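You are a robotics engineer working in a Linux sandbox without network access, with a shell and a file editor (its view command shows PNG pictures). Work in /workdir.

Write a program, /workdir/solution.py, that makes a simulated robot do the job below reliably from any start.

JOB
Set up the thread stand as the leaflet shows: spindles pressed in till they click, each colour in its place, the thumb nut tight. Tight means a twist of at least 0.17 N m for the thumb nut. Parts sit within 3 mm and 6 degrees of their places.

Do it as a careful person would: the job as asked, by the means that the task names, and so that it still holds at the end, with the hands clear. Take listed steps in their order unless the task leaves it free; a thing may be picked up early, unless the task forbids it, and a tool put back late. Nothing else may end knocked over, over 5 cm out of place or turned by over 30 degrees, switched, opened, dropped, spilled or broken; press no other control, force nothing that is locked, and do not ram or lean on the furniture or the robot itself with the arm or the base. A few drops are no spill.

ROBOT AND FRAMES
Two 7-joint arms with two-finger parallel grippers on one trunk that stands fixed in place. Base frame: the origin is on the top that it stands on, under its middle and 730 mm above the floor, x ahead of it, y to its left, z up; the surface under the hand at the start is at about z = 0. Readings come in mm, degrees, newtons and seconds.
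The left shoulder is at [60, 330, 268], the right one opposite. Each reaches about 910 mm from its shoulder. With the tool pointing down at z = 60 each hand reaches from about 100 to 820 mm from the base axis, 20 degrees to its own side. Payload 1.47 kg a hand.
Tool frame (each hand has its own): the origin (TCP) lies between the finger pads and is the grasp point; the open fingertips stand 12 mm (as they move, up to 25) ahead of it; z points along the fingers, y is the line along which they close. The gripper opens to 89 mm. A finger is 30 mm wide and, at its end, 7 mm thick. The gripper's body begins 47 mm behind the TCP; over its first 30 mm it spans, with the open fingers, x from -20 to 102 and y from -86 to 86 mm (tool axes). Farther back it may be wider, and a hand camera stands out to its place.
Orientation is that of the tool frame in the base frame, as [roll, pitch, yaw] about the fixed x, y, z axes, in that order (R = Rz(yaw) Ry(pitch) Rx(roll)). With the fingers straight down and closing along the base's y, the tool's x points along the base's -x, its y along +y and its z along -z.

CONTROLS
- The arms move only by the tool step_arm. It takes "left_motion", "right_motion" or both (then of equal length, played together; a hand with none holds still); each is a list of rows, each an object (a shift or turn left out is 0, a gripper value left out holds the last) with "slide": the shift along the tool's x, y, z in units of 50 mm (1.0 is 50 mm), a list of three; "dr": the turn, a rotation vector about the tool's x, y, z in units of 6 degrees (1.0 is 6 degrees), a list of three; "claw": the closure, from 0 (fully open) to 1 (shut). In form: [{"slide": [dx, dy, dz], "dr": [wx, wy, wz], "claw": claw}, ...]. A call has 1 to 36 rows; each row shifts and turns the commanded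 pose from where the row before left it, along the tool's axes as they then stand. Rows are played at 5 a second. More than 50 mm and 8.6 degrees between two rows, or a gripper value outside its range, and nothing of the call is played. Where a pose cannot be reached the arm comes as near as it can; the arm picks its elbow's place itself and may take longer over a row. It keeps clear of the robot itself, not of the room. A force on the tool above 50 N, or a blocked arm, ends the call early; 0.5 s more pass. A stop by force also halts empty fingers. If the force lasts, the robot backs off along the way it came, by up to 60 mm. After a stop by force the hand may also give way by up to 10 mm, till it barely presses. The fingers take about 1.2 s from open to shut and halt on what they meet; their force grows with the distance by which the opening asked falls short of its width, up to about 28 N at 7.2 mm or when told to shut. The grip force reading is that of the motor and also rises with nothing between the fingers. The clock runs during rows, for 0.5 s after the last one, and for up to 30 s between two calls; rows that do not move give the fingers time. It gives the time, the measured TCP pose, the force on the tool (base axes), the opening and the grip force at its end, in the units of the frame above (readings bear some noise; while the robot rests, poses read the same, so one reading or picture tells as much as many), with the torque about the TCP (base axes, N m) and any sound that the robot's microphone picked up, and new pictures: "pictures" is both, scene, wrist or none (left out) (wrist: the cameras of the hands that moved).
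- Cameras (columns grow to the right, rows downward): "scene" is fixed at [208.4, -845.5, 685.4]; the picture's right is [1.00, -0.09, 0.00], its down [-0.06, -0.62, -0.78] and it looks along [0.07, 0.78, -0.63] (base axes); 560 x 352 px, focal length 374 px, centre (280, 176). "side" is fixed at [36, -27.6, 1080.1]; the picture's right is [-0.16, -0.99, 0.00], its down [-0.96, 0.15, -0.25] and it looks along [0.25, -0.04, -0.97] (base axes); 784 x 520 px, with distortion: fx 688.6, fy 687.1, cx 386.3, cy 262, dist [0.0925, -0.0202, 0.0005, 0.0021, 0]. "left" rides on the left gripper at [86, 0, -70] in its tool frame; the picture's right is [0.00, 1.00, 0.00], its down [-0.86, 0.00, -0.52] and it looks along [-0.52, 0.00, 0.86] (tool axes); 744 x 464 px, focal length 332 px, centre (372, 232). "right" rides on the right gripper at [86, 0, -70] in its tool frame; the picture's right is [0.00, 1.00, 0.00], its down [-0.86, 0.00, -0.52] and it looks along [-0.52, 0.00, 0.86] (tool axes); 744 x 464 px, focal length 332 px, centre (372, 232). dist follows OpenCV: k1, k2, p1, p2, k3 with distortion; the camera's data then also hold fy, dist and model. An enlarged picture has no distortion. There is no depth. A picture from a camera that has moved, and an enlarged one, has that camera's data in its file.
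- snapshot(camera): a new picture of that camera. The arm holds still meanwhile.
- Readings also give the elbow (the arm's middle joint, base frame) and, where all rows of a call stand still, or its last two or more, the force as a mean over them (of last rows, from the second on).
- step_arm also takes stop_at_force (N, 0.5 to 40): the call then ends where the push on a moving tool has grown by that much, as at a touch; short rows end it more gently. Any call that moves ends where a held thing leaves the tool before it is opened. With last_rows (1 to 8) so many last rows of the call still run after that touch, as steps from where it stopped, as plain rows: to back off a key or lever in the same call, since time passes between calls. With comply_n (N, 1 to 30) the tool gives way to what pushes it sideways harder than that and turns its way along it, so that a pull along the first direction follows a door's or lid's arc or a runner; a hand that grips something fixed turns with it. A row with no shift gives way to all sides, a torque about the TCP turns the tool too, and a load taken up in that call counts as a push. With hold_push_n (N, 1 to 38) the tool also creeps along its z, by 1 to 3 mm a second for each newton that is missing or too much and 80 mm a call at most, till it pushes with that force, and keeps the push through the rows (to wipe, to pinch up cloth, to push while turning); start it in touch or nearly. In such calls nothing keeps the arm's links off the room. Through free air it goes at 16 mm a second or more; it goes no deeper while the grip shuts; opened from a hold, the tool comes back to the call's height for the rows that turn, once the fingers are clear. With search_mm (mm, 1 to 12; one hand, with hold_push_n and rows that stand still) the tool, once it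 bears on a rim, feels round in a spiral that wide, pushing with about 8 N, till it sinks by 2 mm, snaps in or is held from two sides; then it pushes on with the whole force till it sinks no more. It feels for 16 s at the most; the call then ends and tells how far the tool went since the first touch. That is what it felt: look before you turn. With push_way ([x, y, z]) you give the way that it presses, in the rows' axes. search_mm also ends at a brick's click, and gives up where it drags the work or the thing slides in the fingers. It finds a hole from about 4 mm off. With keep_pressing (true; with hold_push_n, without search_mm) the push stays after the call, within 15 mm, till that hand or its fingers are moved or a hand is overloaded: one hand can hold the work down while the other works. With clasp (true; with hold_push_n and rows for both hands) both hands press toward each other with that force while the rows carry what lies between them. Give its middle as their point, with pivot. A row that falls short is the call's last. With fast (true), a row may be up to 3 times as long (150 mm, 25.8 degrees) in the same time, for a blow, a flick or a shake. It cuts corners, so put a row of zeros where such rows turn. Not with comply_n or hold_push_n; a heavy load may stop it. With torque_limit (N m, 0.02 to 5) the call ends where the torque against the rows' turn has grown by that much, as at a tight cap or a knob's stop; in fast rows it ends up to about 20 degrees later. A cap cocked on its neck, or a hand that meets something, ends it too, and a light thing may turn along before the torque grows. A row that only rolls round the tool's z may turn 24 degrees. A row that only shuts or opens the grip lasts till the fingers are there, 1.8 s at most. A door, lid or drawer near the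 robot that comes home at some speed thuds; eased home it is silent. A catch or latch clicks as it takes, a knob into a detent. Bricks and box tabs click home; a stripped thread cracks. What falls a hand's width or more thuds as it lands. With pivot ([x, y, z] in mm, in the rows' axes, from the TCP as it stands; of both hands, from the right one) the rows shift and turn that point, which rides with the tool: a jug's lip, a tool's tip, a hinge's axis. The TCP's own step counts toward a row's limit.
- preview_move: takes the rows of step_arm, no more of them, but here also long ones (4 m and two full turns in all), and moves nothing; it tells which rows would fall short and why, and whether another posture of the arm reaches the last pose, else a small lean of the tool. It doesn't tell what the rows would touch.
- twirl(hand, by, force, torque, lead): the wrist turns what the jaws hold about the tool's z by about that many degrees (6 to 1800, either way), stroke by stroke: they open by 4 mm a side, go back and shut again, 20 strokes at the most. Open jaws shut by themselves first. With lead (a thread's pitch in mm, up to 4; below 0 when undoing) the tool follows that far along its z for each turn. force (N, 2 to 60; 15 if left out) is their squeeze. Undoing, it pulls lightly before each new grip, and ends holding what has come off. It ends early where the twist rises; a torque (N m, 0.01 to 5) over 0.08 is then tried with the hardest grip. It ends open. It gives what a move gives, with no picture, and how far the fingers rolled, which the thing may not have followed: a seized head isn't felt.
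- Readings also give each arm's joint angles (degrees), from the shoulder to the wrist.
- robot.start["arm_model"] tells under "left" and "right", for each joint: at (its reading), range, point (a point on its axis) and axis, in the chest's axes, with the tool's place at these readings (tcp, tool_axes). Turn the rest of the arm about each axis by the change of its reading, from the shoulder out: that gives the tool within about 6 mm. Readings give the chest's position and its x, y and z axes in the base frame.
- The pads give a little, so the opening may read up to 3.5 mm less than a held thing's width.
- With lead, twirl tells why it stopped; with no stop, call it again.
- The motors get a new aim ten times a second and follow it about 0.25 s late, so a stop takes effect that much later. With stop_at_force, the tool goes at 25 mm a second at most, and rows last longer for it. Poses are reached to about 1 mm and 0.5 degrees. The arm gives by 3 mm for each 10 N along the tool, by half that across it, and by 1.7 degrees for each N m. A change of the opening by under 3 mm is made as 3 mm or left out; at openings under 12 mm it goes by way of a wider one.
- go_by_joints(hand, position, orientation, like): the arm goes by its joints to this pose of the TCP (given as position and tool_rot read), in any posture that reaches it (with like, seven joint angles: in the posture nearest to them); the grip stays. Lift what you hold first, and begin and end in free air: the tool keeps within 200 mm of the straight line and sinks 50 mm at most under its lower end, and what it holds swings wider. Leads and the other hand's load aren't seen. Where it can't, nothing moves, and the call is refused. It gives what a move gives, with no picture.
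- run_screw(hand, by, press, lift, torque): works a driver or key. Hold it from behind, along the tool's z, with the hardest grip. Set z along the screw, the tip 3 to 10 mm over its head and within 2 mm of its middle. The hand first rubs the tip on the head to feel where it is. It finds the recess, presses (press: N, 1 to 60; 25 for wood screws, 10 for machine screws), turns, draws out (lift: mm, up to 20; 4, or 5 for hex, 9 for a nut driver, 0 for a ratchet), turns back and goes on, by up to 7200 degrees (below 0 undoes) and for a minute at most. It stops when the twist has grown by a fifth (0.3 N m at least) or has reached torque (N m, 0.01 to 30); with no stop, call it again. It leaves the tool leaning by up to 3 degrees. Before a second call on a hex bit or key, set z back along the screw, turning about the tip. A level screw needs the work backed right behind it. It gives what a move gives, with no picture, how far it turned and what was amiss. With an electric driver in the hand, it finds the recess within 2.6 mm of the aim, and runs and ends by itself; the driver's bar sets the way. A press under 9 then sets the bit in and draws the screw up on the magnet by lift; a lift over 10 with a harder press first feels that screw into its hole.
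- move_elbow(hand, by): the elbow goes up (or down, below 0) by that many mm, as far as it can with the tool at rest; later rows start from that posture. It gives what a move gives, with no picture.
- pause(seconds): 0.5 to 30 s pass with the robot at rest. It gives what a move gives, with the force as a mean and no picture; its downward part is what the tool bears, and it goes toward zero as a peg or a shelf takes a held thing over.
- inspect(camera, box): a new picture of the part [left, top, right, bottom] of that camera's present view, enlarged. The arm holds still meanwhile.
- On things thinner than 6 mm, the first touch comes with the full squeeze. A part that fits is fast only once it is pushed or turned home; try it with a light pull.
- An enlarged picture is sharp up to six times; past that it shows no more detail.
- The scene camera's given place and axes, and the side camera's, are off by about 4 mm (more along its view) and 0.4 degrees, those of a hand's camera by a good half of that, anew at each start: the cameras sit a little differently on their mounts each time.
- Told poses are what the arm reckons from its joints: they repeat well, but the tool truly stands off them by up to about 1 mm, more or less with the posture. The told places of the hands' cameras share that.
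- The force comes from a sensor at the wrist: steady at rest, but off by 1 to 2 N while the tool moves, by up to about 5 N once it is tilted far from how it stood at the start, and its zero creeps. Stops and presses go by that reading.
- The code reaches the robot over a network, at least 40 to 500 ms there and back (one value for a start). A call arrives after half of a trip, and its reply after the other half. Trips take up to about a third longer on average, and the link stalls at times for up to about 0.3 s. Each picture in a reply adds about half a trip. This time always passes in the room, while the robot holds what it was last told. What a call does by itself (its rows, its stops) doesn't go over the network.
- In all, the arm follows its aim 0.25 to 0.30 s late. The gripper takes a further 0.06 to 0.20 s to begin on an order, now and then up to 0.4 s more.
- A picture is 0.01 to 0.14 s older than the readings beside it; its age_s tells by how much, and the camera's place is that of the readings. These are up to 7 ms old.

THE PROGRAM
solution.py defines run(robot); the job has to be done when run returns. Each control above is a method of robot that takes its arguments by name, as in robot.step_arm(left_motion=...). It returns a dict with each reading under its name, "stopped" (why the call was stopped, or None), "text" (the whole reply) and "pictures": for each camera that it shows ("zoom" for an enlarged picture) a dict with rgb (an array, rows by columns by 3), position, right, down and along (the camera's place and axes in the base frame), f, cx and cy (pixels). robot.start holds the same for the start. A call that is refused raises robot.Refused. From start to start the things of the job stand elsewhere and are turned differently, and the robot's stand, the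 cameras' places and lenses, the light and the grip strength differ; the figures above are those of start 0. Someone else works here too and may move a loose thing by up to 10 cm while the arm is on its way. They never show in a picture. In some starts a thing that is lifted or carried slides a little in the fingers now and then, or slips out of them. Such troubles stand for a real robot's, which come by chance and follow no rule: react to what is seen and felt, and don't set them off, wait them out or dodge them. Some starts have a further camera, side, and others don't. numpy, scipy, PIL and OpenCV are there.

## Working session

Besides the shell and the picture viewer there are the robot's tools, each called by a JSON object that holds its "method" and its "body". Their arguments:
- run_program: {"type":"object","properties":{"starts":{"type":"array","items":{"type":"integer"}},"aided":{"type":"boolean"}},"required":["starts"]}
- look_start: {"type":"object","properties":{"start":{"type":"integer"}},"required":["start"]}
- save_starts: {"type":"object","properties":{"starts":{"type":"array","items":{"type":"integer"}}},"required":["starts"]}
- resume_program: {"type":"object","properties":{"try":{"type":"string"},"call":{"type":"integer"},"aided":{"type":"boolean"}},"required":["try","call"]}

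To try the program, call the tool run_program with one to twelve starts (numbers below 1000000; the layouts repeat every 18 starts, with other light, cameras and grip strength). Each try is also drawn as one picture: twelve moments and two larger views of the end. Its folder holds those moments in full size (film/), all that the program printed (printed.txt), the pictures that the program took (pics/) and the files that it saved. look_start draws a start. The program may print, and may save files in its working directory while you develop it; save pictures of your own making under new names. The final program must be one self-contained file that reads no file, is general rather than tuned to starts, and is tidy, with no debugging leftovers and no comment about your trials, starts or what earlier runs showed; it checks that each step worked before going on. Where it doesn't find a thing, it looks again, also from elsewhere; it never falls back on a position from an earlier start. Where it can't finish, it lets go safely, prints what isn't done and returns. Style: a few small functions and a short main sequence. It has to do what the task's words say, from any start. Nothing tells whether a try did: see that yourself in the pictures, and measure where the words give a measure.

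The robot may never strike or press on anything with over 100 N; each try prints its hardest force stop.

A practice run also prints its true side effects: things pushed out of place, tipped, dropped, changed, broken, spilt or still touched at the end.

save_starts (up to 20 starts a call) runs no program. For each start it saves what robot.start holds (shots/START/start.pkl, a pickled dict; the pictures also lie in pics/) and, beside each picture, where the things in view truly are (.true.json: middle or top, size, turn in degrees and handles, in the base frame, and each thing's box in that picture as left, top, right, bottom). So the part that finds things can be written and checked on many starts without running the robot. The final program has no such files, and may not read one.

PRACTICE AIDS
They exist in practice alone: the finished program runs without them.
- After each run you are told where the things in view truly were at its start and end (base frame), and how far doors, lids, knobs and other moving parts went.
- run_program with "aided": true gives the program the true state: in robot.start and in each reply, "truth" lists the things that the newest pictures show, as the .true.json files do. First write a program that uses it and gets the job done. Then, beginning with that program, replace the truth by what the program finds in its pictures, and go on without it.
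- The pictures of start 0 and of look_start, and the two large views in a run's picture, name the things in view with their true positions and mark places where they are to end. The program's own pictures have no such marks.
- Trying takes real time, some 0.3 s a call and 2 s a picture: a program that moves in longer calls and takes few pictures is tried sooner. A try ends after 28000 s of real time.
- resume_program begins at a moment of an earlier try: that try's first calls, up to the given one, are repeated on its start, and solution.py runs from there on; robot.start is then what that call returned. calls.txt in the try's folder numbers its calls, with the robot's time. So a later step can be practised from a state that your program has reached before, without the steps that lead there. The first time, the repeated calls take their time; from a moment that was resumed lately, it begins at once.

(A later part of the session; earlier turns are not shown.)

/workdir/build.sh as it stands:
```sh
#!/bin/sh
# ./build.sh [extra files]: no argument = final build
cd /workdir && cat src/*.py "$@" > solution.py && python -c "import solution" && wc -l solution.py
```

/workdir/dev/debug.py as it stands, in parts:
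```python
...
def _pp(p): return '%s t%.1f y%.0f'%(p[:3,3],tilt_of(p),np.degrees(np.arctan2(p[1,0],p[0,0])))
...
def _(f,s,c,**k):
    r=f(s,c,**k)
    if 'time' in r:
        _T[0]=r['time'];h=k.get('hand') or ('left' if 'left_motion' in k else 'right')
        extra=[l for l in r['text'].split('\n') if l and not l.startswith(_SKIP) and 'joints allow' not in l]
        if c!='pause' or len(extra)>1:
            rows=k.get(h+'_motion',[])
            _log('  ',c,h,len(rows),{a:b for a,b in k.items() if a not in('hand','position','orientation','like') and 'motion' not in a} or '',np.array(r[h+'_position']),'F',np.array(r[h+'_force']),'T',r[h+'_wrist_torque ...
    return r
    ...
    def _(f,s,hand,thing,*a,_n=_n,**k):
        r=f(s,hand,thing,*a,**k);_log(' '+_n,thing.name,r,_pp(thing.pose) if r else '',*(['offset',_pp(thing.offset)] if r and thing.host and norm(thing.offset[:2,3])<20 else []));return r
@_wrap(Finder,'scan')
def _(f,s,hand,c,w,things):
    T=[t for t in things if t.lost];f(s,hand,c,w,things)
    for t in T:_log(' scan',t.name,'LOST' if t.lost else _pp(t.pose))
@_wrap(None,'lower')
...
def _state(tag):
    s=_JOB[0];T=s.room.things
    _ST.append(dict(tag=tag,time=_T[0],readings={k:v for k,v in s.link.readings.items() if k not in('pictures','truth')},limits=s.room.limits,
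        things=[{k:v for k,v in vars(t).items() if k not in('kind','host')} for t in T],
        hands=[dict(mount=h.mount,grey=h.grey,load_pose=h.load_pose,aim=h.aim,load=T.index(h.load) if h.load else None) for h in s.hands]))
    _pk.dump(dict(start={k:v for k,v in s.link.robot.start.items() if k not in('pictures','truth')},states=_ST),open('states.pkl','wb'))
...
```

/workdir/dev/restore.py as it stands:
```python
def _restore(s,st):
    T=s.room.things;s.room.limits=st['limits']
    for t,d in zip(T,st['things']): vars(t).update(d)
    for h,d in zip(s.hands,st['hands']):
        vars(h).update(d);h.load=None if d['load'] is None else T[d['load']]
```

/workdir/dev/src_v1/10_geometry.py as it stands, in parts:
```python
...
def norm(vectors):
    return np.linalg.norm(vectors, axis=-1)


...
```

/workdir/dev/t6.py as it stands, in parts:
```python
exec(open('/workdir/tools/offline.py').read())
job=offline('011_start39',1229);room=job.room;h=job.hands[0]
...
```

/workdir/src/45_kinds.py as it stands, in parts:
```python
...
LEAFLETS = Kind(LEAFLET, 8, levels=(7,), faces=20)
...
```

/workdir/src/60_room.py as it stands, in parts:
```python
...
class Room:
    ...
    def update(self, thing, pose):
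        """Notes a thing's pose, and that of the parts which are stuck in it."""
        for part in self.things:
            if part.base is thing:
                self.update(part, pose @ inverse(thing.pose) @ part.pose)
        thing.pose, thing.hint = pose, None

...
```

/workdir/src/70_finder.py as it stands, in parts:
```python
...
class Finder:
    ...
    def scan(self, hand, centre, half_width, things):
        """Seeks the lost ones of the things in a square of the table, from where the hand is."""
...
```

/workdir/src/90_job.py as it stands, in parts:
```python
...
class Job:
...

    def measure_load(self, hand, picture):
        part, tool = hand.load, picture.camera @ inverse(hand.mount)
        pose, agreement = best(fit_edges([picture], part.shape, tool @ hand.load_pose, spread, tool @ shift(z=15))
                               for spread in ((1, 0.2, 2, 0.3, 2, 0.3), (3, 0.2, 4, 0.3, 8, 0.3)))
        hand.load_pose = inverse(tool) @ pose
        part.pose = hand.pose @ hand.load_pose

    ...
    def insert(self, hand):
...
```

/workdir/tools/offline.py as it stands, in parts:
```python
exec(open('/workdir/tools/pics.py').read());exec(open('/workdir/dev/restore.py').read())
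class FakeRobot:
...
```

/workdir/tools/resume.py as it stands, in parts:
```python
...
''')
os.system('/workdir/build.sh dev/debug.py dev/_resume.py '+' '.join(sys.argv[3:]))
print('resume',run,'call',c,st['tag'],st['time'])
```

{"method": "run_program", "body": {"starts": [26,39]}}

```text
start 26: the program ran to its end; ended at 124 s after 76 calls; force stops 0; side effects: none; picture: runs/012_start26/film.png
truly, at the start (base frame, mm): thread stand base middle [311.0, 24.0, 25.0], turned 3.0 degrees; cone holder middle [351.0, 375.0, 25.0], turned -7.0 degrees; red thread cone middle [311.0, -258.0, 47.0], turned -165.0 degrees; cone holder middle [267.0, 220.0, 25.0], turned 53.0 degrees; yellow thread cone middle [290.0, -359.0, 47.0], turned -60.0 degrees; cone holder middle [368.0, 171.0, 21.0], turned 91.0 degrees; blue thread cone middle [355.0, -183.0, 47.0], turned -76.0 degrees; red bobbin middle [222.0, -357.0, 14.0], turned -113.0 degrees; blue bobbin middle [246.0, -185.0, 14.0], turned 146.0 degrees; mast middle [405.0, 340.0, 107.0], turned -90.0 degrees; thread guide bar middle [425.0, -272.0, 25.0], turned -89.0 degrees; spindle middle [310.0, 355.0, 58.0], turned -90.0 degrees; spindle middle [310.0, 290.0, 58.0], turned -90.0 degrees; spindle middle [310.0, 225.0, 58.0], turned -90.0 degrees; thumb nut middle [366.0, 232.0, 19.0], turned 8.0 degrees; leaflet middle [580.0, 15.0, 133.0], turned -90.0 degrees
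truly, at the end (base frame, mm): thread stand base middle [311.0, 24.0, 25.0], turned 3.0 degrees; cone holder middle [351.0, 375.0, 25.0], turned -7.0 degrees; red thread cone middle [311.0, -258.0, 47.0], turned -165.0 degrees; cone holder middle [267.0, 220.0, 25.0], turned 53.0 degrees; yellow thread cone middle [290.0, -359.0, 47.0], turned -60.0 degrees; cone holder middle [368.0, 171.0, 21.0], turned 91.0 degrees; blue thread cone middle [355.0, -183.0, 47.0], turned -76.0 degrees; red bobbin middle [222.0, -357.0, 14.0], turned -113.0 degrees; blue bobbin middle [246.0, -185.0, 14.0], turned 146.0 degrees; mast middle [405.0, 340.0, 107.0], turned -90.0 degrees; thread guide bar middle [425.0, -272.0, 25.0], turned -89.0 degrees; spindle middle [310.0, 355.0, 58.0], turned -90.0 degrees; spindle middle [310.0, 290.0, 58.0], turned -90.0 degrees; spindle middle [310.0, 225.0, 58.0], turned -90.0 degrees; thumb nut middle [366.0, 232.0, 19.0], turned 8.0 degrees; parts board middle [340.0, -274.0, 10.0], turned -89.0 degrees
_pickle.PicklingError: Can't pickle <class '<run_path>.Thing'>: import of module '<run_path>' failed

start 39: the program ran to its end; ended at 149 s after 79 calls; force stops 0; side effects: none; picture: runs/012_start39/film.png
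truly, at the start (base frame, mm): thread stand base middle [326.0, -93.0, 25.0], turned 39.0 degrees; cone holder middle [436.0, 259.0, 25.0], turned -66.0 degrees; red thread cone middle [290.0, -381.0, 47.0], turned -103.0 degrees; cone holder middle [183.0, 256.0, 21.0], turned -166.0 degrees; yellow thread cone middle [273.0, -457.0, 47.0], turned -103.0 degrees; cone holder middle [345.0, 167.0, 25.0], turned -5.0 degrees; blue thread cone middle [308.0, -305.0, 47.0], turned -103.0 degrees; red bobbin middle [205.0, -449.0, 14.0], turned 11.0 degrees; blue bobbin middle [191.0, -284.0, 10.0], turned 71.0 degrees; mast middle [402.0, 214.0, 107.0], turned -93.0 degrees; thread guide bar middle [387.0, -403.0, 25.0], turned -103.0 degrees; spindle middle [308.0, 234.0, 58.0], turned -93.0 degrees; spindle middle [304.0, 169.0, 58.0], turned -93.0 degrees; spindle middle [301.0, 104.0, 58.0], turned -93.0 degrees; thumb nut middle [441.0, 165.0, 19.0], turned 45.0 degrees; parts board middle [319.0, 168.0, 21.0], turned -93.0 degrees
truly, at the end (base frame, mm): thread stand base middle [326.0, -93.0, 25.0], turned 39.0 degrees; cone holder middle [436.0, 259.0, 25.0], turned -66.0 degrees; red thread cone middle [290.0, -381.0, 47.0], turned -103.0 degrees; cone holder middle [183.0, 256.0, 21.0], turned -166.0 degrees; yellow thread cone middle [273.0, -457.0, 47.0], turned -103.0 degrees; cone holder middle [345.0, 167.0, 25.0], turned -5.0 degrees; blue thread cone middle [308.0, -305.0, 47.0], turned -103.0 degrees; red bobbin middle [205.0, -449.0, 14.0], turned 11.0 degrees; blue bobbin middle [191.0, -284.0, 10.0], turned 71.0 degrees; mast middle [402.0, 214.0, 107.0], turned -93.0 degrees; thread guide bar middle [387.0, -403.0, 25.0], turned -103.0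 degrees; spindle middle [308.0, 234.0, 58.0], turned -93.0 degrees; spindle middle [304.0, 169.0, 58.0], turned -93.0 degrees; spindle middle [301.0, 104.0, 58.0], turned -93.0 degrees; thumb nut middle [441.0, 165.0, 19.0], turned 45.0 degrees; parts board middle [305.0, -384.0, 10.0], turned -103.0 degrees
_pickle.PicklingError: Can't pickle <class '<run_path>.Thing'>: import of module '<run_path>' failed
```

```bash
cd /workdir; for s in 26 39; do grep -E "PRINT|mount|END|Error" runs/012_start$s/log.txt | cut -c1-150| uniq | head -20; done
```

```text
  47.0  mount 4 [-1.   1.2  2.7] [0.03, -0.05, -0.01] [311.5  24.7  -0.3] t0.0 y3
  92.1  mount 4 [ 0.4 -1.3 -0.6] [-0.01, -0.11, -0.18] [311.1  25.1  -0. ] t0.1 y3
_pickle.PicklingError: Can't pickle <class '<run_path>.Thing'>: import of module '<run_path>' failed
  99.0 END cpu 58.47
  63.9  mount 4 [-0.5 -1.3 -0.4] [0.06, 0.05, -0.02] [326.4 -92.6  -0.4] t0.0 y38
 113.7  mount 4 [ 0.6 -5.   1.1] [0.07, -0.03, -0.03] [326.4 -93.2  -0.4] t0.0 y39
_pickle.PicklingError: Can't pickle <class '<run_path>.Thing'>: import of module '<run_path>' failed
 121.1 END cpu 61.01
```

```bash
cd /workdir && python - <<'E'
import sys,re; sys.path.insert(0,'/workdir/tools'); from ed import *
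ed('dev/debug.py',"{k:v for k,v in vars(t).items() if k not in('kind','host')}","{k:(T.index(v) if isinstance(v,Thing) else v) for k,v in vars(t).items() if k not in('kind','host')}",
"    r=f(s,c,**k)\n","    r=f(s,c,**k)\n    if r.get('truth') and r.get('pictures'): _TR[:]=r['truth']['things'] if isinstance(r['truth'],dict) else r['truth']\n",
"_SKIP=(","""_TR=[]
def _err(thing):
    key={'cone':'thread cone','stand':'stand base','rack':'board','tray':'board'}.get(thing.name.split()[-1],thing.name.split()[-1])
    c=[t for t in _TR if t['name'].endswith(key)]
    if not c or thing.pose is None or thing.kind is LEAFLETS: return ''
    t=min(c,key=lambda t:norm(thing.middle-t['centre']));e=thing.middle-t['centre']
    return '%s %s tilt %s'%('ERR' if norm(e)>3.5 else 'err',e,t.get('tilt'))
_SKIP=(""",
"_pp(thing.pose) if r else '',*(","_pp(thing.pose) if r else '',_err(thing),*(","'LOST' if t.lost else _pp(t.pose))","'LOST' if t.lost else _pp(t.pose),_err(t))",
"'joints allow' not in l","'joints allow' not in l and 'head pan' not in l")
ed('dev/restore.py',"vars(t).update(d)\n","vars(t).update(d);t.base=None if d.get('base') is None else T[d['base']]\n")
E
./build.sh dev/debug.py
```

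```text
1666 solution.py
```

{"method": "run_program", "body": {"starts": [26,39,38], "aided": true}}

```text
start 26: the program ran to its end; ended at 885 s after 439 calls; force stops 0; side effects: none; picture: runs/013_start26/film.png
truly, at the start (base frame, mm): thread stand base middle [311.0, 24.0, 25.0], turned 3.0 degrees; cone holder middle [351.0, 375.0, 25.0], turned -7.0 degrees; red thread cone middle [311.0, -258.0, 47.0], turned -165.0 degrees; cone holder middle [267.0, 220.0, 25.0], turned 53.0 degrees; yellow thread cone middle [290.0, -359.0, 47.0], turned -60.0 degrees; cone holder middle [368.0, 171.0, 21.0], turned 91.0 degrees; blue thread cone middle [355.0, -183.0, 47.0], turned -76.0 degrees; red bobbin middle [222.0, -357.0, 14.0], turned -113.0 degrees; blue bobbin middle [246.0, -185.0, 14.0], turned 146.0 degrees; mast middle [405.0, 340.0, 107.0], turned -90.0 degrees; thread guide bar middle [425.0, -272.0, 25.0], turned -89.0 degrees; spindle middle [310.0, 355.0, 58.0], turned -90.0 degrees; spindle middle [310.0, 290.0, 58.0], turned -90.0 degrees; spindle middle [310.0, 225.0, 58.0], turned -90.0 degrees; thumb nut middle [366.0, 232.0, 19.0], turned 8.0 degrees; leaflet middle [580.0, 15.0, 133.0], turned -90.0 degrees
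truly, at the end (base frame, mm): thread stand base middle [311.0, 24.0, 25.0], turned 3.0 degrees; cone holder middle [311.0, 15.0, 49.0], turned -50.0 degrees; red thread cone middle [237.0, 12.0, 71.0], turned -122.0 degrees; cone holder middle [236.0, 11.0, 49.0], turned 23.0 degrees; yellow thread cone middle [311.0, 16.0, 71.0], turned -13.0 degrees; cone holder middle [386.0, 19.0, 49.0], turned 80.0 degrees; blue thread cone middle [387.0, 19.0, 71.0], turned -56.0 degrees; red bobbin middle [276.0, -24.0, 26.0], turned -50.0 degrees; blue bobbin middle [350.0, -20.0, 26.0], turned -159.0 degrees; mast middle [309.0, 66.0, 119.0], turned -178.0 degrees; thread guide bar middle [309.0, 54.0, 204.0], turned 2.0 degrees; spindle middle [386.0, 18.0, 70.0], turned -145.0 degrees; spindle middle [311.0, 14.0, 70.0], turned -135.0 degrees; spindle middle [236.0, 11.0, 70.0], turned -124.0 degrees; thumb nut middle [309.0, 66.0, 219.0], turned -27.0 degrees; parts board middle [325.0, 290.0, 21.0], turned -90.0 degrees

start 39: the program ran to its end; ended at 1006 s after 450 calls; force stops 0; side effects: none; picture: runs/013_start39/film.png
truly, at the start (base frame, mm): thread stand base middle [326.0, -93.0, 25.0], turned 39.0 degrees; cone holder middle [436.0, 259.0, 25.0], turned -66.0 degrees; red thread cone middle [290.0, -381.0, 47.0], turned -103.0 degrees; cone holder middle [183.0, 256.0, 21.0], turned -166.0 degrees; yellow thread cone middle [273.0, -457.0, 47.0], turned -103.0 degrees; cone holder middle [345.0, 167.0, 25.0], turned -5.0 degrees; blue thread cone middle [308.0, -305.0, 47.0], turned -103.0 degrees; red bobbin middle [205.0, -449.0, 14.0], turned 11.0 degrees; blue bobbin middle [191.0, -284.0, 10.0], turned 71.0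 degrees; mast middle [402.0, 214.0, 107.0], turned -93.0 degrees; thread guide bar middle [387.0, -403.0, 25.0], turned -103.0 degrees; spindle middle [308.0, 234.0, 58.0], turned -93.0 degrees; spindle middle [304.0, 169.0, 58.0], turned -93.0 degrees; spindle middle [301.0, 104.0, 58.0], turned -93.0 degrees; thumb nut middle [441.0, 165.0, 19.0], turned 45.0 degrees; parts board middle [319.0, 168.0, 21.0], turned -93.0 degrees
truly, at the end (base frame, mm): thread stand base middle [326.0, -93.0, 25.0], turned 39.0 degrees; cone holder middle [392.0, -54.0, 49.0], turned 0.0 degrees; red thread cone middle [275.0, -147.0, 71.0], turned -56.0 degrees; cone holder middle [274.0, -147.0, 49.0], turned -168.0 degrees; yellow thread cone middle [333.0, -101.0, 71.0], turned -37.0 degrees; cone holder middle [333.0, -101.0, 49.0], turned -62.0 degrees; blue thread cone middle [392.0, -53.0, 71.0], turned -66.0 degrees; red bobbin middle [327.0, -153.0, 26.0], turned 118.0 degrees; blue bobbin middle [386.0, -106.0, 26.0], turned 109.0 degrees; mast middle [300.0, -60.0, 119.0], turned -142.0 degrees; thread guide bar middle [307.0, -69.0, 204.0], turned 37.0 degrees; spindle middle [391.0, -54.0, 70.0], turned -62.0 degrees; spindle middle [333.0, -101.0, 70.0], turned -121.0 degrees; spindle middle [274.0, -148.0, 70.0], turned -112.0 degrees; thumb nut middle [300.0, -60.0, 219.0], turned 15.0 degrees; parts board middle [305.0, -384.0, 10.0], turned -103.0 degrees

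start 38: the program ran to its end; ended at 1249 s after 579 calls; force stops 0; side effects: none; picture: runs/013_start38/film.png
truly, at the start (base frame, mm): thread stand base middle [242.0, -98.0, 25.0], turned 172.0 degrees; cone holder middle [463.0, 261.0, 21.0], turned 38.0 degrees; red thread cone middle [200.0, -247.0, 45.0], turned 7.0 degrees; cone holder middle [253.0, 87.0, 25.0], turned 114.0 degrees; yellow thread cone middle [188.0, -322.0, 44.0], turned -97.0 degrees; cone holder middle [270.0, 246.0, 25.0], turned -108.0 degrees; blue thread cone middle [322.0, -264.0, 47.0], turned -97.0 degrees; red bobbin middle [256.0, -332.0, 14.0], turned 8.0 degrees; blue bobbin middle [210.0, -411.0, 14.0], turned -128.0 degrees; mast middle [400.0, 226.0, 107.0], turned -94.0 degrees; thread guide bar middle [411.0, -354.0, 25.0], turned -97.0 degrees; spindle middle [306.0, 247.0, 58.0], turned -94.0 degrees; spindle middle [302.0, 183.0, 58.0], turned -94.0 degrees; spindle middle [297.0, 118.0, 58.0], turned -94.0 degrees; thumb nut middle [395.0, 139.0, 19.0], turned 85.0 degrees; leaflet middle [580.0, -85.0, 133.0], turned -90.0 degrees
truly, at the end (base frame, mm): thread stand base middle [242.0, -98.0, 25.0], turned 172.0 degrees; cone holder middle [318.0, -98.0, 49.0], turned -22.0 degrees; red thread cone middle [319.0, -98.0, 71.0], turned 35.0 degrees; cone holder middle [244.0, -88.0, 49.0], turned -107.0 degrees; yellow thread cone middle [243.0, -89.0, 71.0], turned -34.0 degrees; cone holder middle [170.0, -78.0, 49.0], turned 120.0 degrees; blue thread cone middle [170.0, -78.0, 71.0], turned -49.0 degrees; red bobbin middle [286.0, -57.0, 26.0], turned -162.0 degrees; blue bobbin middle [211.0, -47.0, 26.0], turned 65.0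 degrees; mast middle [237.0, -140.0, 119.0], turned 171.0 degrees; thread guide bar middle [239.0, -129.0, 204.0], turned 170.0 degrees; spindle middle [169.0, -78.0, 70.0], turned -132.0 degrees; spindle middle [244.0, -89.0, 70.0], turned -125.0 degrees; spindle middle [318.0, -99.0, 70.0], turned -115.0 degrees; thumb nut middle [237.0, -140.0, 219.0], turned 30.0 degrees; parts board middle [327.0, -343.0, 10.0], turned -97.0 degrees
```

```bash
cd /workdir; cat > tools/rep.sh <<'E'
#!/bin/sh
for d in /workdir/runs/$1_start*; do echo "== ${d##*/}"; grep -E "PRINT|END|Error|GiveUp:|True.*ERR|scan.*ERR|leant|hardest|thud" $d/log.txt | sed -E 's/PRINT (Trying again: )?//; s/ +/ /g' | cut -c1-${3:-130} | uniq | head -${2:-16}; done
E
chmod +x tools/rep.sh; tools/rep.sh 013
```

```text
== 013_start26
 20.1 scan tray [ 339.4 -273.6 -0.7] t0.0 y1 ERR [ 14.4 -563.6 -11.7] tilt 0
 159.3 the red bobbin could not be reached: the fingers met something.
 271.3 the left spindle has shifted in the fingers.
 724.4 nut height 5.58
 884.5 END cpu 164.59
== 013_start38
 32.0 scan rack [314.6 183.4 -1. ] t0.1 y-4 ERR [-12.4 526.3 10. ] tilt 0
 244.6 the blue bobbin slipped out of the fingers.
 426.8 the right spindle has shifted in the fingers.
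 431.1 the right spindle has shifted in the fingers.
 569.0 go_by_joints left 0 [216.7 -30.8 171.3] F [ 1.5 -1.1 -0.1] T [0.19, 0.2, 0.03] o 0.00 [ 73. 6. 0. 116. 3. 72. 11.] heard: t
 574.2 the right cone holder slipped out of the fingers.
 630.7 the thumb nut is not where it was.
 672.1 the right cone holder is not where it was left.
1042.1 nut height 7.00
1202.0 confirm thumb nut True [ 239. -142.8 213.6] t0.0 y173 ERR [ 2. -2.8 5.1] tilt 0 offset [-2.3 2.3 5.6] t0.1 y-4
1211.1 confirm thumb nut True [ 239. -138.3 212.7] t0.0 y48 ERR [2. 1.7 4.2] tilt 0 offset [-1.7 -2.2 4.8] t0.1 y-6
1229.8 nut height 0.50
1249.2 END cpu 277.41
== 013_start39
 28.7 scan stand [321.2 -91.4 0.2] t0.0 y39 ERR [-4.8 1.6 2.2] tilt 0
 28.7 scan tray [ 300.3 -384.4 1. ] t0.0 y-13 ERR [-4.7 -0.4 1. ] tilt 0
 37.6 scan rack [317.6 168.5 -0.2] t0.0 y-3 ERR [ 12.6 552.5 10.8] tilt 0
 341.2 the left cone holder is not where it was.
 353.3 the left cone holder is not where it was.
 365.0 the left cone holder is not where it was.
 728.3 the mast has shifted in the fingers.
 837.4 nut height 6.79
1006.3 END cpu 178.76
```

```bash
cd /workdir && awk '$1>=690' runs/013_start26/log.txt | grep -vE "go_by_joints|fit " | cut -c1-420 | tail -32; for s in 38 39; do grep twirl runs/013_start$s/log.txt | sed -E 's/\{.*\}//' | cut -c1-400; done
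```

```text
 690.8    step_arm right 3 {'stop_at_force': 6} [334.   68.9 237.4] F [-1.3  0.6  0.9] T [-0.1, -0.17, -0.01] o 20.50  stopped in row 3 (right hand): FORCE
 690.8  lower guide bar (4, 4, 6) False [0.1 0.6 8.9]
 692.1    step_arm right 2 {'stop_at_force': 6} [334.6  68.5 237.7] F [-1.5  0.6  0.8] T [-0.08, -0.18, 0.0] o 20.50  stopped in row 2 (right hand): FORCE
 692.1  lower guide bar (4, 3, 6) False [0.6 0.2 9.2]
 693.2    step_arm right 1  [334.2  68.  237.2] F [-1.4  0.9  0.3] T [-0.11, -0.2, 0.0] o 28.20  
 694.5    step_arm right 3  [334.1  67.9 271.5] F [-1.3  0.7  0. ] T [-0.1, -0.19, -0.01] o 28.20  
 695.6  confirm guide bar True [308.9  66.9 199.9] t0.0 y2 err [ 0.3  0.4 -1.1] tilt 0 offset [-0.   0.3 -0.1] t0.2 y-0
 695.6 PLAN thumb nut [366.9 232.5   8. ] t0.0 y-180 0.2s left pitch 0 [ 0.  -0.  34.1] w 23 costs 0.92 0.02 [ 18. -12.   0. 158.  -0.  34.  -5.]
 701.3    step_arm left 1  [331.8 456.6 379.8] F [-0.1 -0.4 -0.1] T [0.09, -0.01, 0.02] o 30.70  
 704.3  confirm thumb nut True [366.8 233.3   8. ] t0.0 y-22 err [ 0.8  1.3 -0.4] tilt 0
 706.5    step_arm left 1  [366.8 233.3  64.1] F [ 0.  -0.4  0.2] T [0.09, 0.0, 0.02] o 30.70  
 708.3    step_arm left 6 {'stop_at_force': 5} [366.7 233.2  41.4] F [-0.1 -0.2  0.1] T [0.06, -0.02, 0.02] o 30.70  
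 709.6    step_arm left 1  [366.6 233.2  41.4] F [-0.2  0.1  0.3] T [0.02, -0.02, 0.01] o 23.00  
 711.5    step_arm left 6  [366.2 233.1  86.6] F [-0.3  0.1 -0.3] T [0.02, -0.03, 0.01] o 23.00  
 720.3    step_arm left 2  [311.   65.5 261.9] F [ 0.   0.2 -0.5] T [0.0, 0.02, 0.01] o 23.00  
 721.5    step_arm left 3 {'stop_at_force': 4} [310.9  65.  256. ] F [-0.1  0.  -0.6] T [0.03, 0.01, 0.02] o 23.00  
 724.4    step_arm left 13 {'stop_at_force': 3} [311.5  64.7 248.8] F [0.1 0.2 0.5] T [0.05, 0.01, 0.01] o 23.00  stopped in row 11 (left hand): FORCE
 724.4  lower thumb nut (0, 1, 3) False [ 0.5 -0.5  5.6]
 724.4 PRINT nut height 5.58
 789.2    twirl left 0 {'by': 1800, 'force': 15, 'torque': 0.25, 'lead': 1} [309.3  65.8 249.6] F [0.1 0.2 0. ] T [-0.01, 0.02, 0.01] o 34.60  fingers rolled: 1120.0 | strokes: 7
 850.5    twirl left 0 {'by': 1800, 'force': 15, 'torque': 0.25, 'lead': 1} [309.2  67.8 248.3] F [ 0.3 -0.1  0.2] T [0.05, 0.06, 0.0] o 34.60  fingers rolled: 900.0 | strokes: 6
 874.9    twirl left 0 {'by': 1800, 'force': 15, 'torque': 0.25, 'lead': 1} [310.   68.  248.4] F [0.  0.  0.1] T [0.01, 0.01, 0.01] o 34.60  fingers rolled: 134.0 | strokes: 3 | stopped: the twist at the wrist rose to the torque asked for
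 876.1    step_arm left 1  [310.   68.  248.4] F [0.3 0.1 0.1] T [0.01, 0.05, 0.01] o 42.20  
 877.6    step_arm left 4  [310.   67.9 284.6] F [ 0.1 -0.1  0.2] T [0.04, 0.02, 0.01] o 42.20  
 878.7  confirm thumb nut True [309.3  65.8 208.6] t0.0 y3 err [ 0.3 -0.2  0.1] tilt 0 offset [-0.8 -0.6  0.5] t0.2 y1
 884.5 END cpu 164.59
1104.2    twirl left 0  [ 237.1 -139.2  246.3] F [ 0.5 -0.7 -0.8] T [0.12, 0.08, 0.01] o 34.80  fingers rolled: 1050.0 | strokes: 7
1163.9    twirl left 0  [ 237.  -137.   244.5] F [ 0.3 -0.9 -0.8] T [0.16, 0.05, 0.01] o 34.80  fingers rolled: 900.0 | strokes: 6
1198.2    twirl left 0  [ 237.1 -137.7  243.2] F [ 0.3 -0.8 -0.6] T [0.14, 0.04, 0.02] o 34.80  fingers rolled: 240.0 | strokes: 4 | stopped: the twist at the wrist rose to the torque asked for
1241.7    twirl right 0  [ 235.6 -141.6  246.2] F [0.  0.6 0.2] T [-0.08, 0.03, 0.0] o 34.30  fingers rolled: 11.0 | strokes: 2 | stopped: the twist at the wrist rose to the torque asked for
 902.0    twirl left 0  [299.7 -58.5 247. ] F [-0.1  1.4 -1. ] T [-0.18, -0.01, 0.01] o 34.80  fingers rolled: 1060.0 | strokes: 7
 963.3    twirl left 0  [299.1 -57.7 242.9] F [-0.5  1.6 -0.8] T [-0.22, -0.06, 0.01] o 34.80  fingers rolled: 890.0 | strokes: 6
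 998.3    twirl left 0  [299.8 -58.2 241.9] F [-0.4  1.4 -0.6] T [-0.19, -0.05, 0.01] o 34.30  fingers rolled: 236.0 | strokes: 4 | stopped: the twist at the wrist rose to the torque asked for
```

View /workdir/runs/013_start38/film.png

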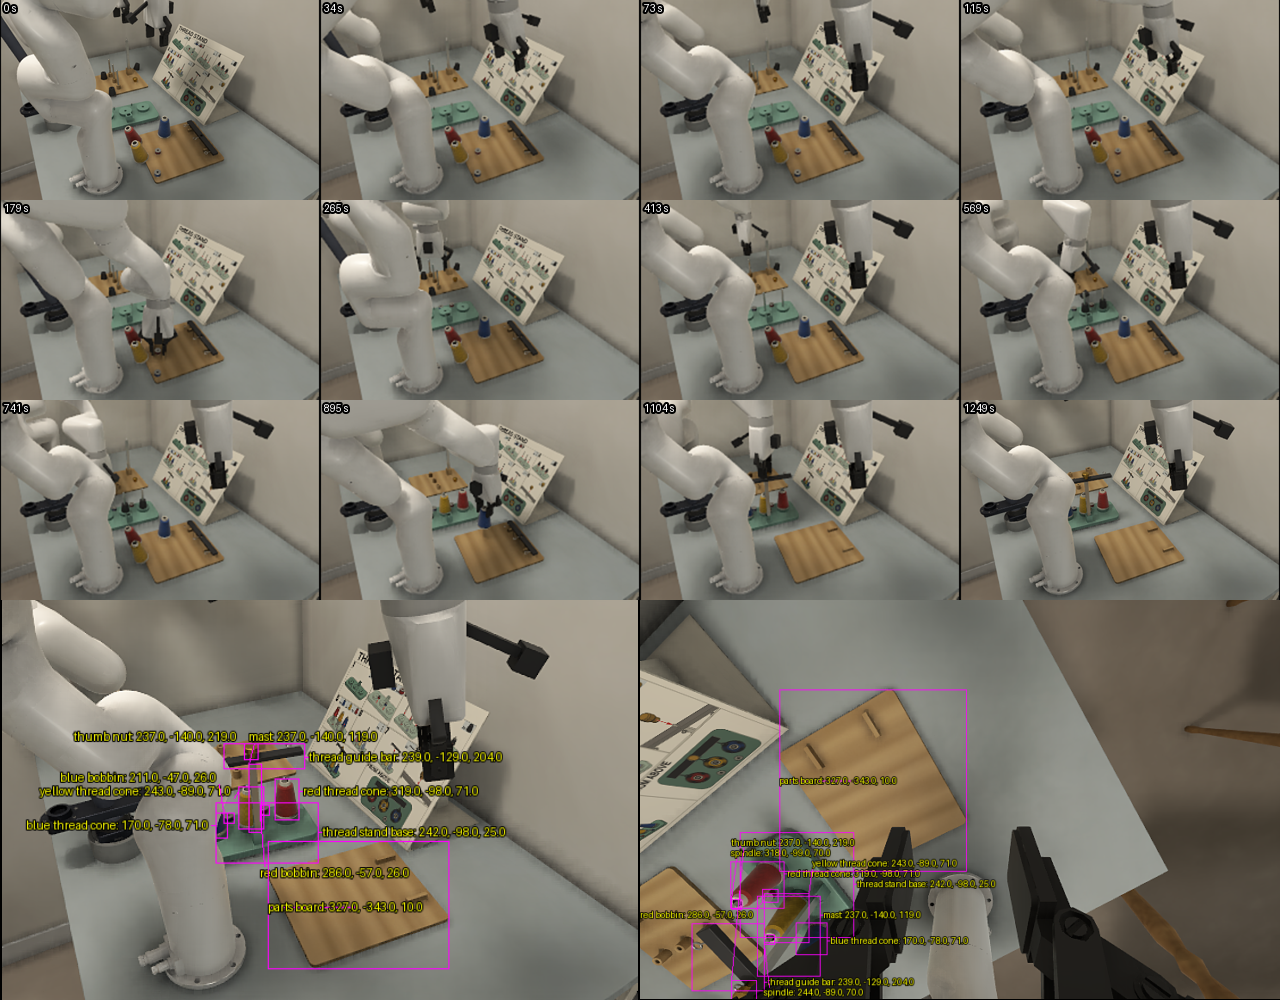

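```bash
cd /workdir && L() { awk -v a=$2 -v b=$3 '$1>=a && $1<=b' runs/$1/log.txt | sed -E 's/ +/ /g; s/ T \[[^]]*\]//' | cut -c1-${4:-170}; }; L 013_start26 140 160; echo; grep -h measure_load runs/013_start*/log.txt | grep -E "SPINDLE|MAST" | sed -E 's/ +/ /g; s/measure_load//; s/\[[^]]*\] t/t/' | cut -c1-120 | head -40; echo; L 013_start39 341 345;  L 013_start38 662 673
```

```text
 144.1 step_arm right 1 [ 407.6 -260.2 319. ] F [-0.3 0.2 -0.2] o 28.80 
 151.5 go_by_joints right 0 [ 234.7 -362.8 324.2] F [ 0.6 0.1 -0.3] o 28.80 [-16. -47. 0. 137. 4. 104. 14.] 
 153.4 go_by_joints right 0 [ 235.1 -363. 69.3] F [0.2 0.1 0. ] o 28.80 [-15. -32. 0. 173. 5. 54. 11.] 
 154.5 fit 67 confirm BOBBIN ag 0.91 [ 221.7 -357.3 7.6] t0.9 y-29 moved [-1.2 -1.8 -0.4] turned [ 0.2 -0.9 -0.1] 0.3s
 154.5 confirm red bobbin True [ 222.1 -357.6 8. ] t0.0 y-29 err [ 0.1 -0.6 -0.2] tilt 0
 156.6 step_arm right 1 [ 230.7 -362.5 54.4] F [ 0.4 0. -0.2] o 28.80 
 158.2 step_arm right 5 {'stop_at_force': 5} [ 228.1 -361.3 42.1] F [ 0.2 0.2 -0.5] o 28.80 stopped in row 5 (right hand): FORCE
 159.3 step_arm right 2 [ 234.5 -364.2 69.7] F [ 0.3 0.4 -0.6] o 28.80 
 159.3 PRINT Trying again: the red bobbin could not be reached: the fingers met something.

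 271.3 fit 83  SPINDLE ag 0.47 t0.9 y3 moved [0.3 0.6 0.1] turned [ 0.5 -0.1 0. ] 0.4s
 271.3 fit 84  SPINDLE ag 0.56 t1.0 y3 moved [-0.7 2.7 -2.5] turned [-0.7 -0.6 -0. ] 0.4s
 276.2 fit 86  SPINDLE ag 0.73 t0.2 y3 moved [ 0.1 0.2 -0.2] turned [-0.2 -0. -0. ] 0.3s
 276.2 fit 87  SPINDLE ag 0.74 t0.3 y3 moved [-0.1 0.4 -0.5] turned [-0.3 -0.1 -0. ] 0.3s
 314.7 fit 92  SPINDLE ag 0.60 t0.4 y3 moved [0.1 0.9 0.1] turned [ 0.2 -0.1 0. ] 0.2s
 314.7 fit 93  SPINDLE ag 0.56 t1.0 y3 moved [-0.9 2.2 -1.8] turned [-0.5 -0.7 -0. ] 0.2s
 352.3 fit 98  SPINDLE ag 0.43 t0.8 y3 moved [0.1 0.6 1.1] turned [ 0.2 -0.4 0. ] 0.3s
 352.3 fit 99  SPINDLE ag 0.43 t0.8 y3 moved [-0.6 1.5 -0.9] turned [-0.1 -0.5 0. ] 0.2s
 636.7 fit 140  MAST ag 0.61 t0.3 y3 moved [ 0.5 0.5 -0.3] turned [ 0.2 -0.1 0.1] 0.3s
 636.7 fit 141  MAST ag 0.60 t0.3 y3 moved [ 0.5 1.1 -0.8] turned [-0.1 -0.1 0.1] 0.3s
 341.6 fit 98  SPINDLE ag 0.82 t0.4 y173 moved [-0.2 0.6 0.8] turned [ 0.1 -0.2 0. ] 0.3s
 341.6 fit 99  SPINDLE ag 0.83 t0.9 y173 moved [-0.7 1.4 -0.2] turned [-0.4 -0.4 0. ] 0.3s
 384.7 fit 104  SPINDLE ag 0.80 t0.6 y173 moved [0.2 0.4 1.2] turned [-0.2 -0.2 -0. ] 0.4s
 384.7 fit 105  SPINDLE ag 0.80 t0.9 y173 moved [-0. 0.9 0.7] turned [-0.4 -0.3 0. ] 0.4s
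 426.8 fit 110  SPINDLE ag 0.48 t0.7 y172 moved [ 0.3 0.1 -0.2] turned [-0.3 -0.4 0. ] 0.3s
 426.8 fit 111  SPINDLE ag 0.61 t0.1 y172 moved [ 1.1 -2.9 -12.8] turned [0.4 0. 0. ] 0.2s
 431.1 fit 113  SPINDLE ag 0.72 t0.4 y172 moved [-0.5 1.3 -1. ] turned [0.6 0.2 0. ] 0.3s
 431.1 fit 114  SPINDLE ag 0.81 t0.3 y172 moved [-1.1 2.8 -3.1] turned [-0.1 0. 0. ] 0.2s
 435.3 fit 116  SPINDLE ag 0.86 t0.5 y172 moved [-0.1 0.3 -0.5] turned [-0.2 0. 0. ] 0.3s
 435.3 fit 117  SPINDLE ag 0.88 t0.7 y172 moved [-0.2 0.7 -1.1] turned [-0.4 -0. 0. ] 0.2s
 945.0 fit 203  MAST ag 0.88 t0.3 y172 moved [0.3 0.4 0.7] turned [ 0.3 -0.2 0. ] 0.3s
 945.0 fit 204  MAST ag 0.87 t0.3 y172 moved [0.3 0.5 0.7] turned [ 0.3 -0.2 0. ] 0.2s
 267.5 fit 80  SPINDLE ag 0.76 t0.3 y39 moved [0. 0.3 0.5] turned [ 0. 0.1 -0. ] 0.3s
 267.5 fit 81  SPINDLE ag 0.72 t0.6 y39 moved [-0.2 0.8 -0. ] turned [-0.3 -0.1 -0. ] 0.3s
 311.2 fit 86  SPINDLE ag 0.81 t0.2 y38 moved [0.1 0.2 0.7] turned [-0. 0.1 0. ] 0.2s
 311.2 fit 87  SPINDLE ag 0.80 t0.2 y38 moved [0. 0.3 0.7] turned [-0. 0. 0.] 0.2s
 390.6 fit 101  SPINDLE ag 0.80 t0.3 y38 moved [-0.3 0.3 0.6] turned [-0. -0. 0.] 0.4s
 390.6 fit 102  SPINDLE ag 0.80 t0.8 y38 moved [-1.2 0.5 -0.5] turned [-0.2 -0.5 0. ] 0.2s
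 728.3 fit 143  MAST ag 0.75 t0.2 y39 moved [-0.5 0.9 0.6] turned [0.1 0.2 0. ] 0.3s
 728.3 fit 144  MAST ag 0.77 t4.4 y39 moved [ 1.1 -1.1 -1.6] turned [-3.2 -2.5 0. ] 0.2s
 732.9 fit 146  MAST ag 0.88 t3.3 y38 moved [-2.2 2.9 1.3] turned [2.8 2.3 0. ] 0.3s
 732.9 fit 147  MAST ag 0.87 t2.5 y38 moved [-1.8 2.3 0.9] turned [2.2 1.7 0. ] 0.2s

 341.2 fit 91 check_others HOLDER ag 0.31 [188.3 256.2 5. ] t17.0 y-90 moved [-0.1 0.2 0. ] turned [ 0. -0. 0.] 0.2s
 341.2 PRINT Trying again: the left cone holder is not where it was.
 343.7 go_by_joints left 0 [236.6 222.9 198.7] F [ 0.1 0.7 -0.4] o 16.10 [ -6. -67. 30. 163. 28. 82. -29.] 
 662.9 go_by_joints left 0 [203. 30. 68.6] F [ 2.9 -1.7 -0.5] o 31.20 [ 10. 34. 30. 119. 25. 87. -150.] 
 667.0 step_arm left 17 {'stop_at_force': 4} [203.1 30. 37.9] F [ 2.7 -1.9 -0.5] o 31.20 
 668.4 step_arm left 1 [203.2 30.1 37.7] F [ 2.6 -1.9 -0.4] o 38.90 
 670.9 step_arm left 9 [203.1 30.1 141.5] F [ 3.1 -1.7 -0.8] o 38.90 
 672.1 fit 155 confirm HOLDER ag 0.28 [204.4 30.1 7.1] t18.2 y180 moved [ 9.1 0.2 -0.2] turned [-0.6 3.8 -0.4] 0.3s
 672.1 fit 156 confirm HOLDER ag 0.28 [204.4 30.1 7.1] t18.2 y180 moved [ 9.1 0.2 -0.2] turned [-0.6 3.8 -0.4] 0.2s
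 672.1 confirm right cone holder False ERR [-3. 0.1 6.5] tilt 0
 672.1 PRINT Trying again: the right cone holder is not where it was left.
```

```bash
cd /workdir && wc -l src/*.py && cat build.sh
```

```text
  223 src/10_geometry.py
   41 src/20_models.py
  227 src/30_vision.py
   99 src/40_robot.py
  163 src/45_kinds.py
   20 src/47_search.py
  148 src/50_hand.py
  143 src/60_room.py
  150 src/70_finder.py
  103 src/80_planner.py
  251 src/90_job.py
 1568 total
#!/bin/sh
# ./build.sh [extra files]: no argument = final build
cd /workdir && cat src/*.py "$@" > solution.py && python -c "import solution" && wc -l solution.py
```

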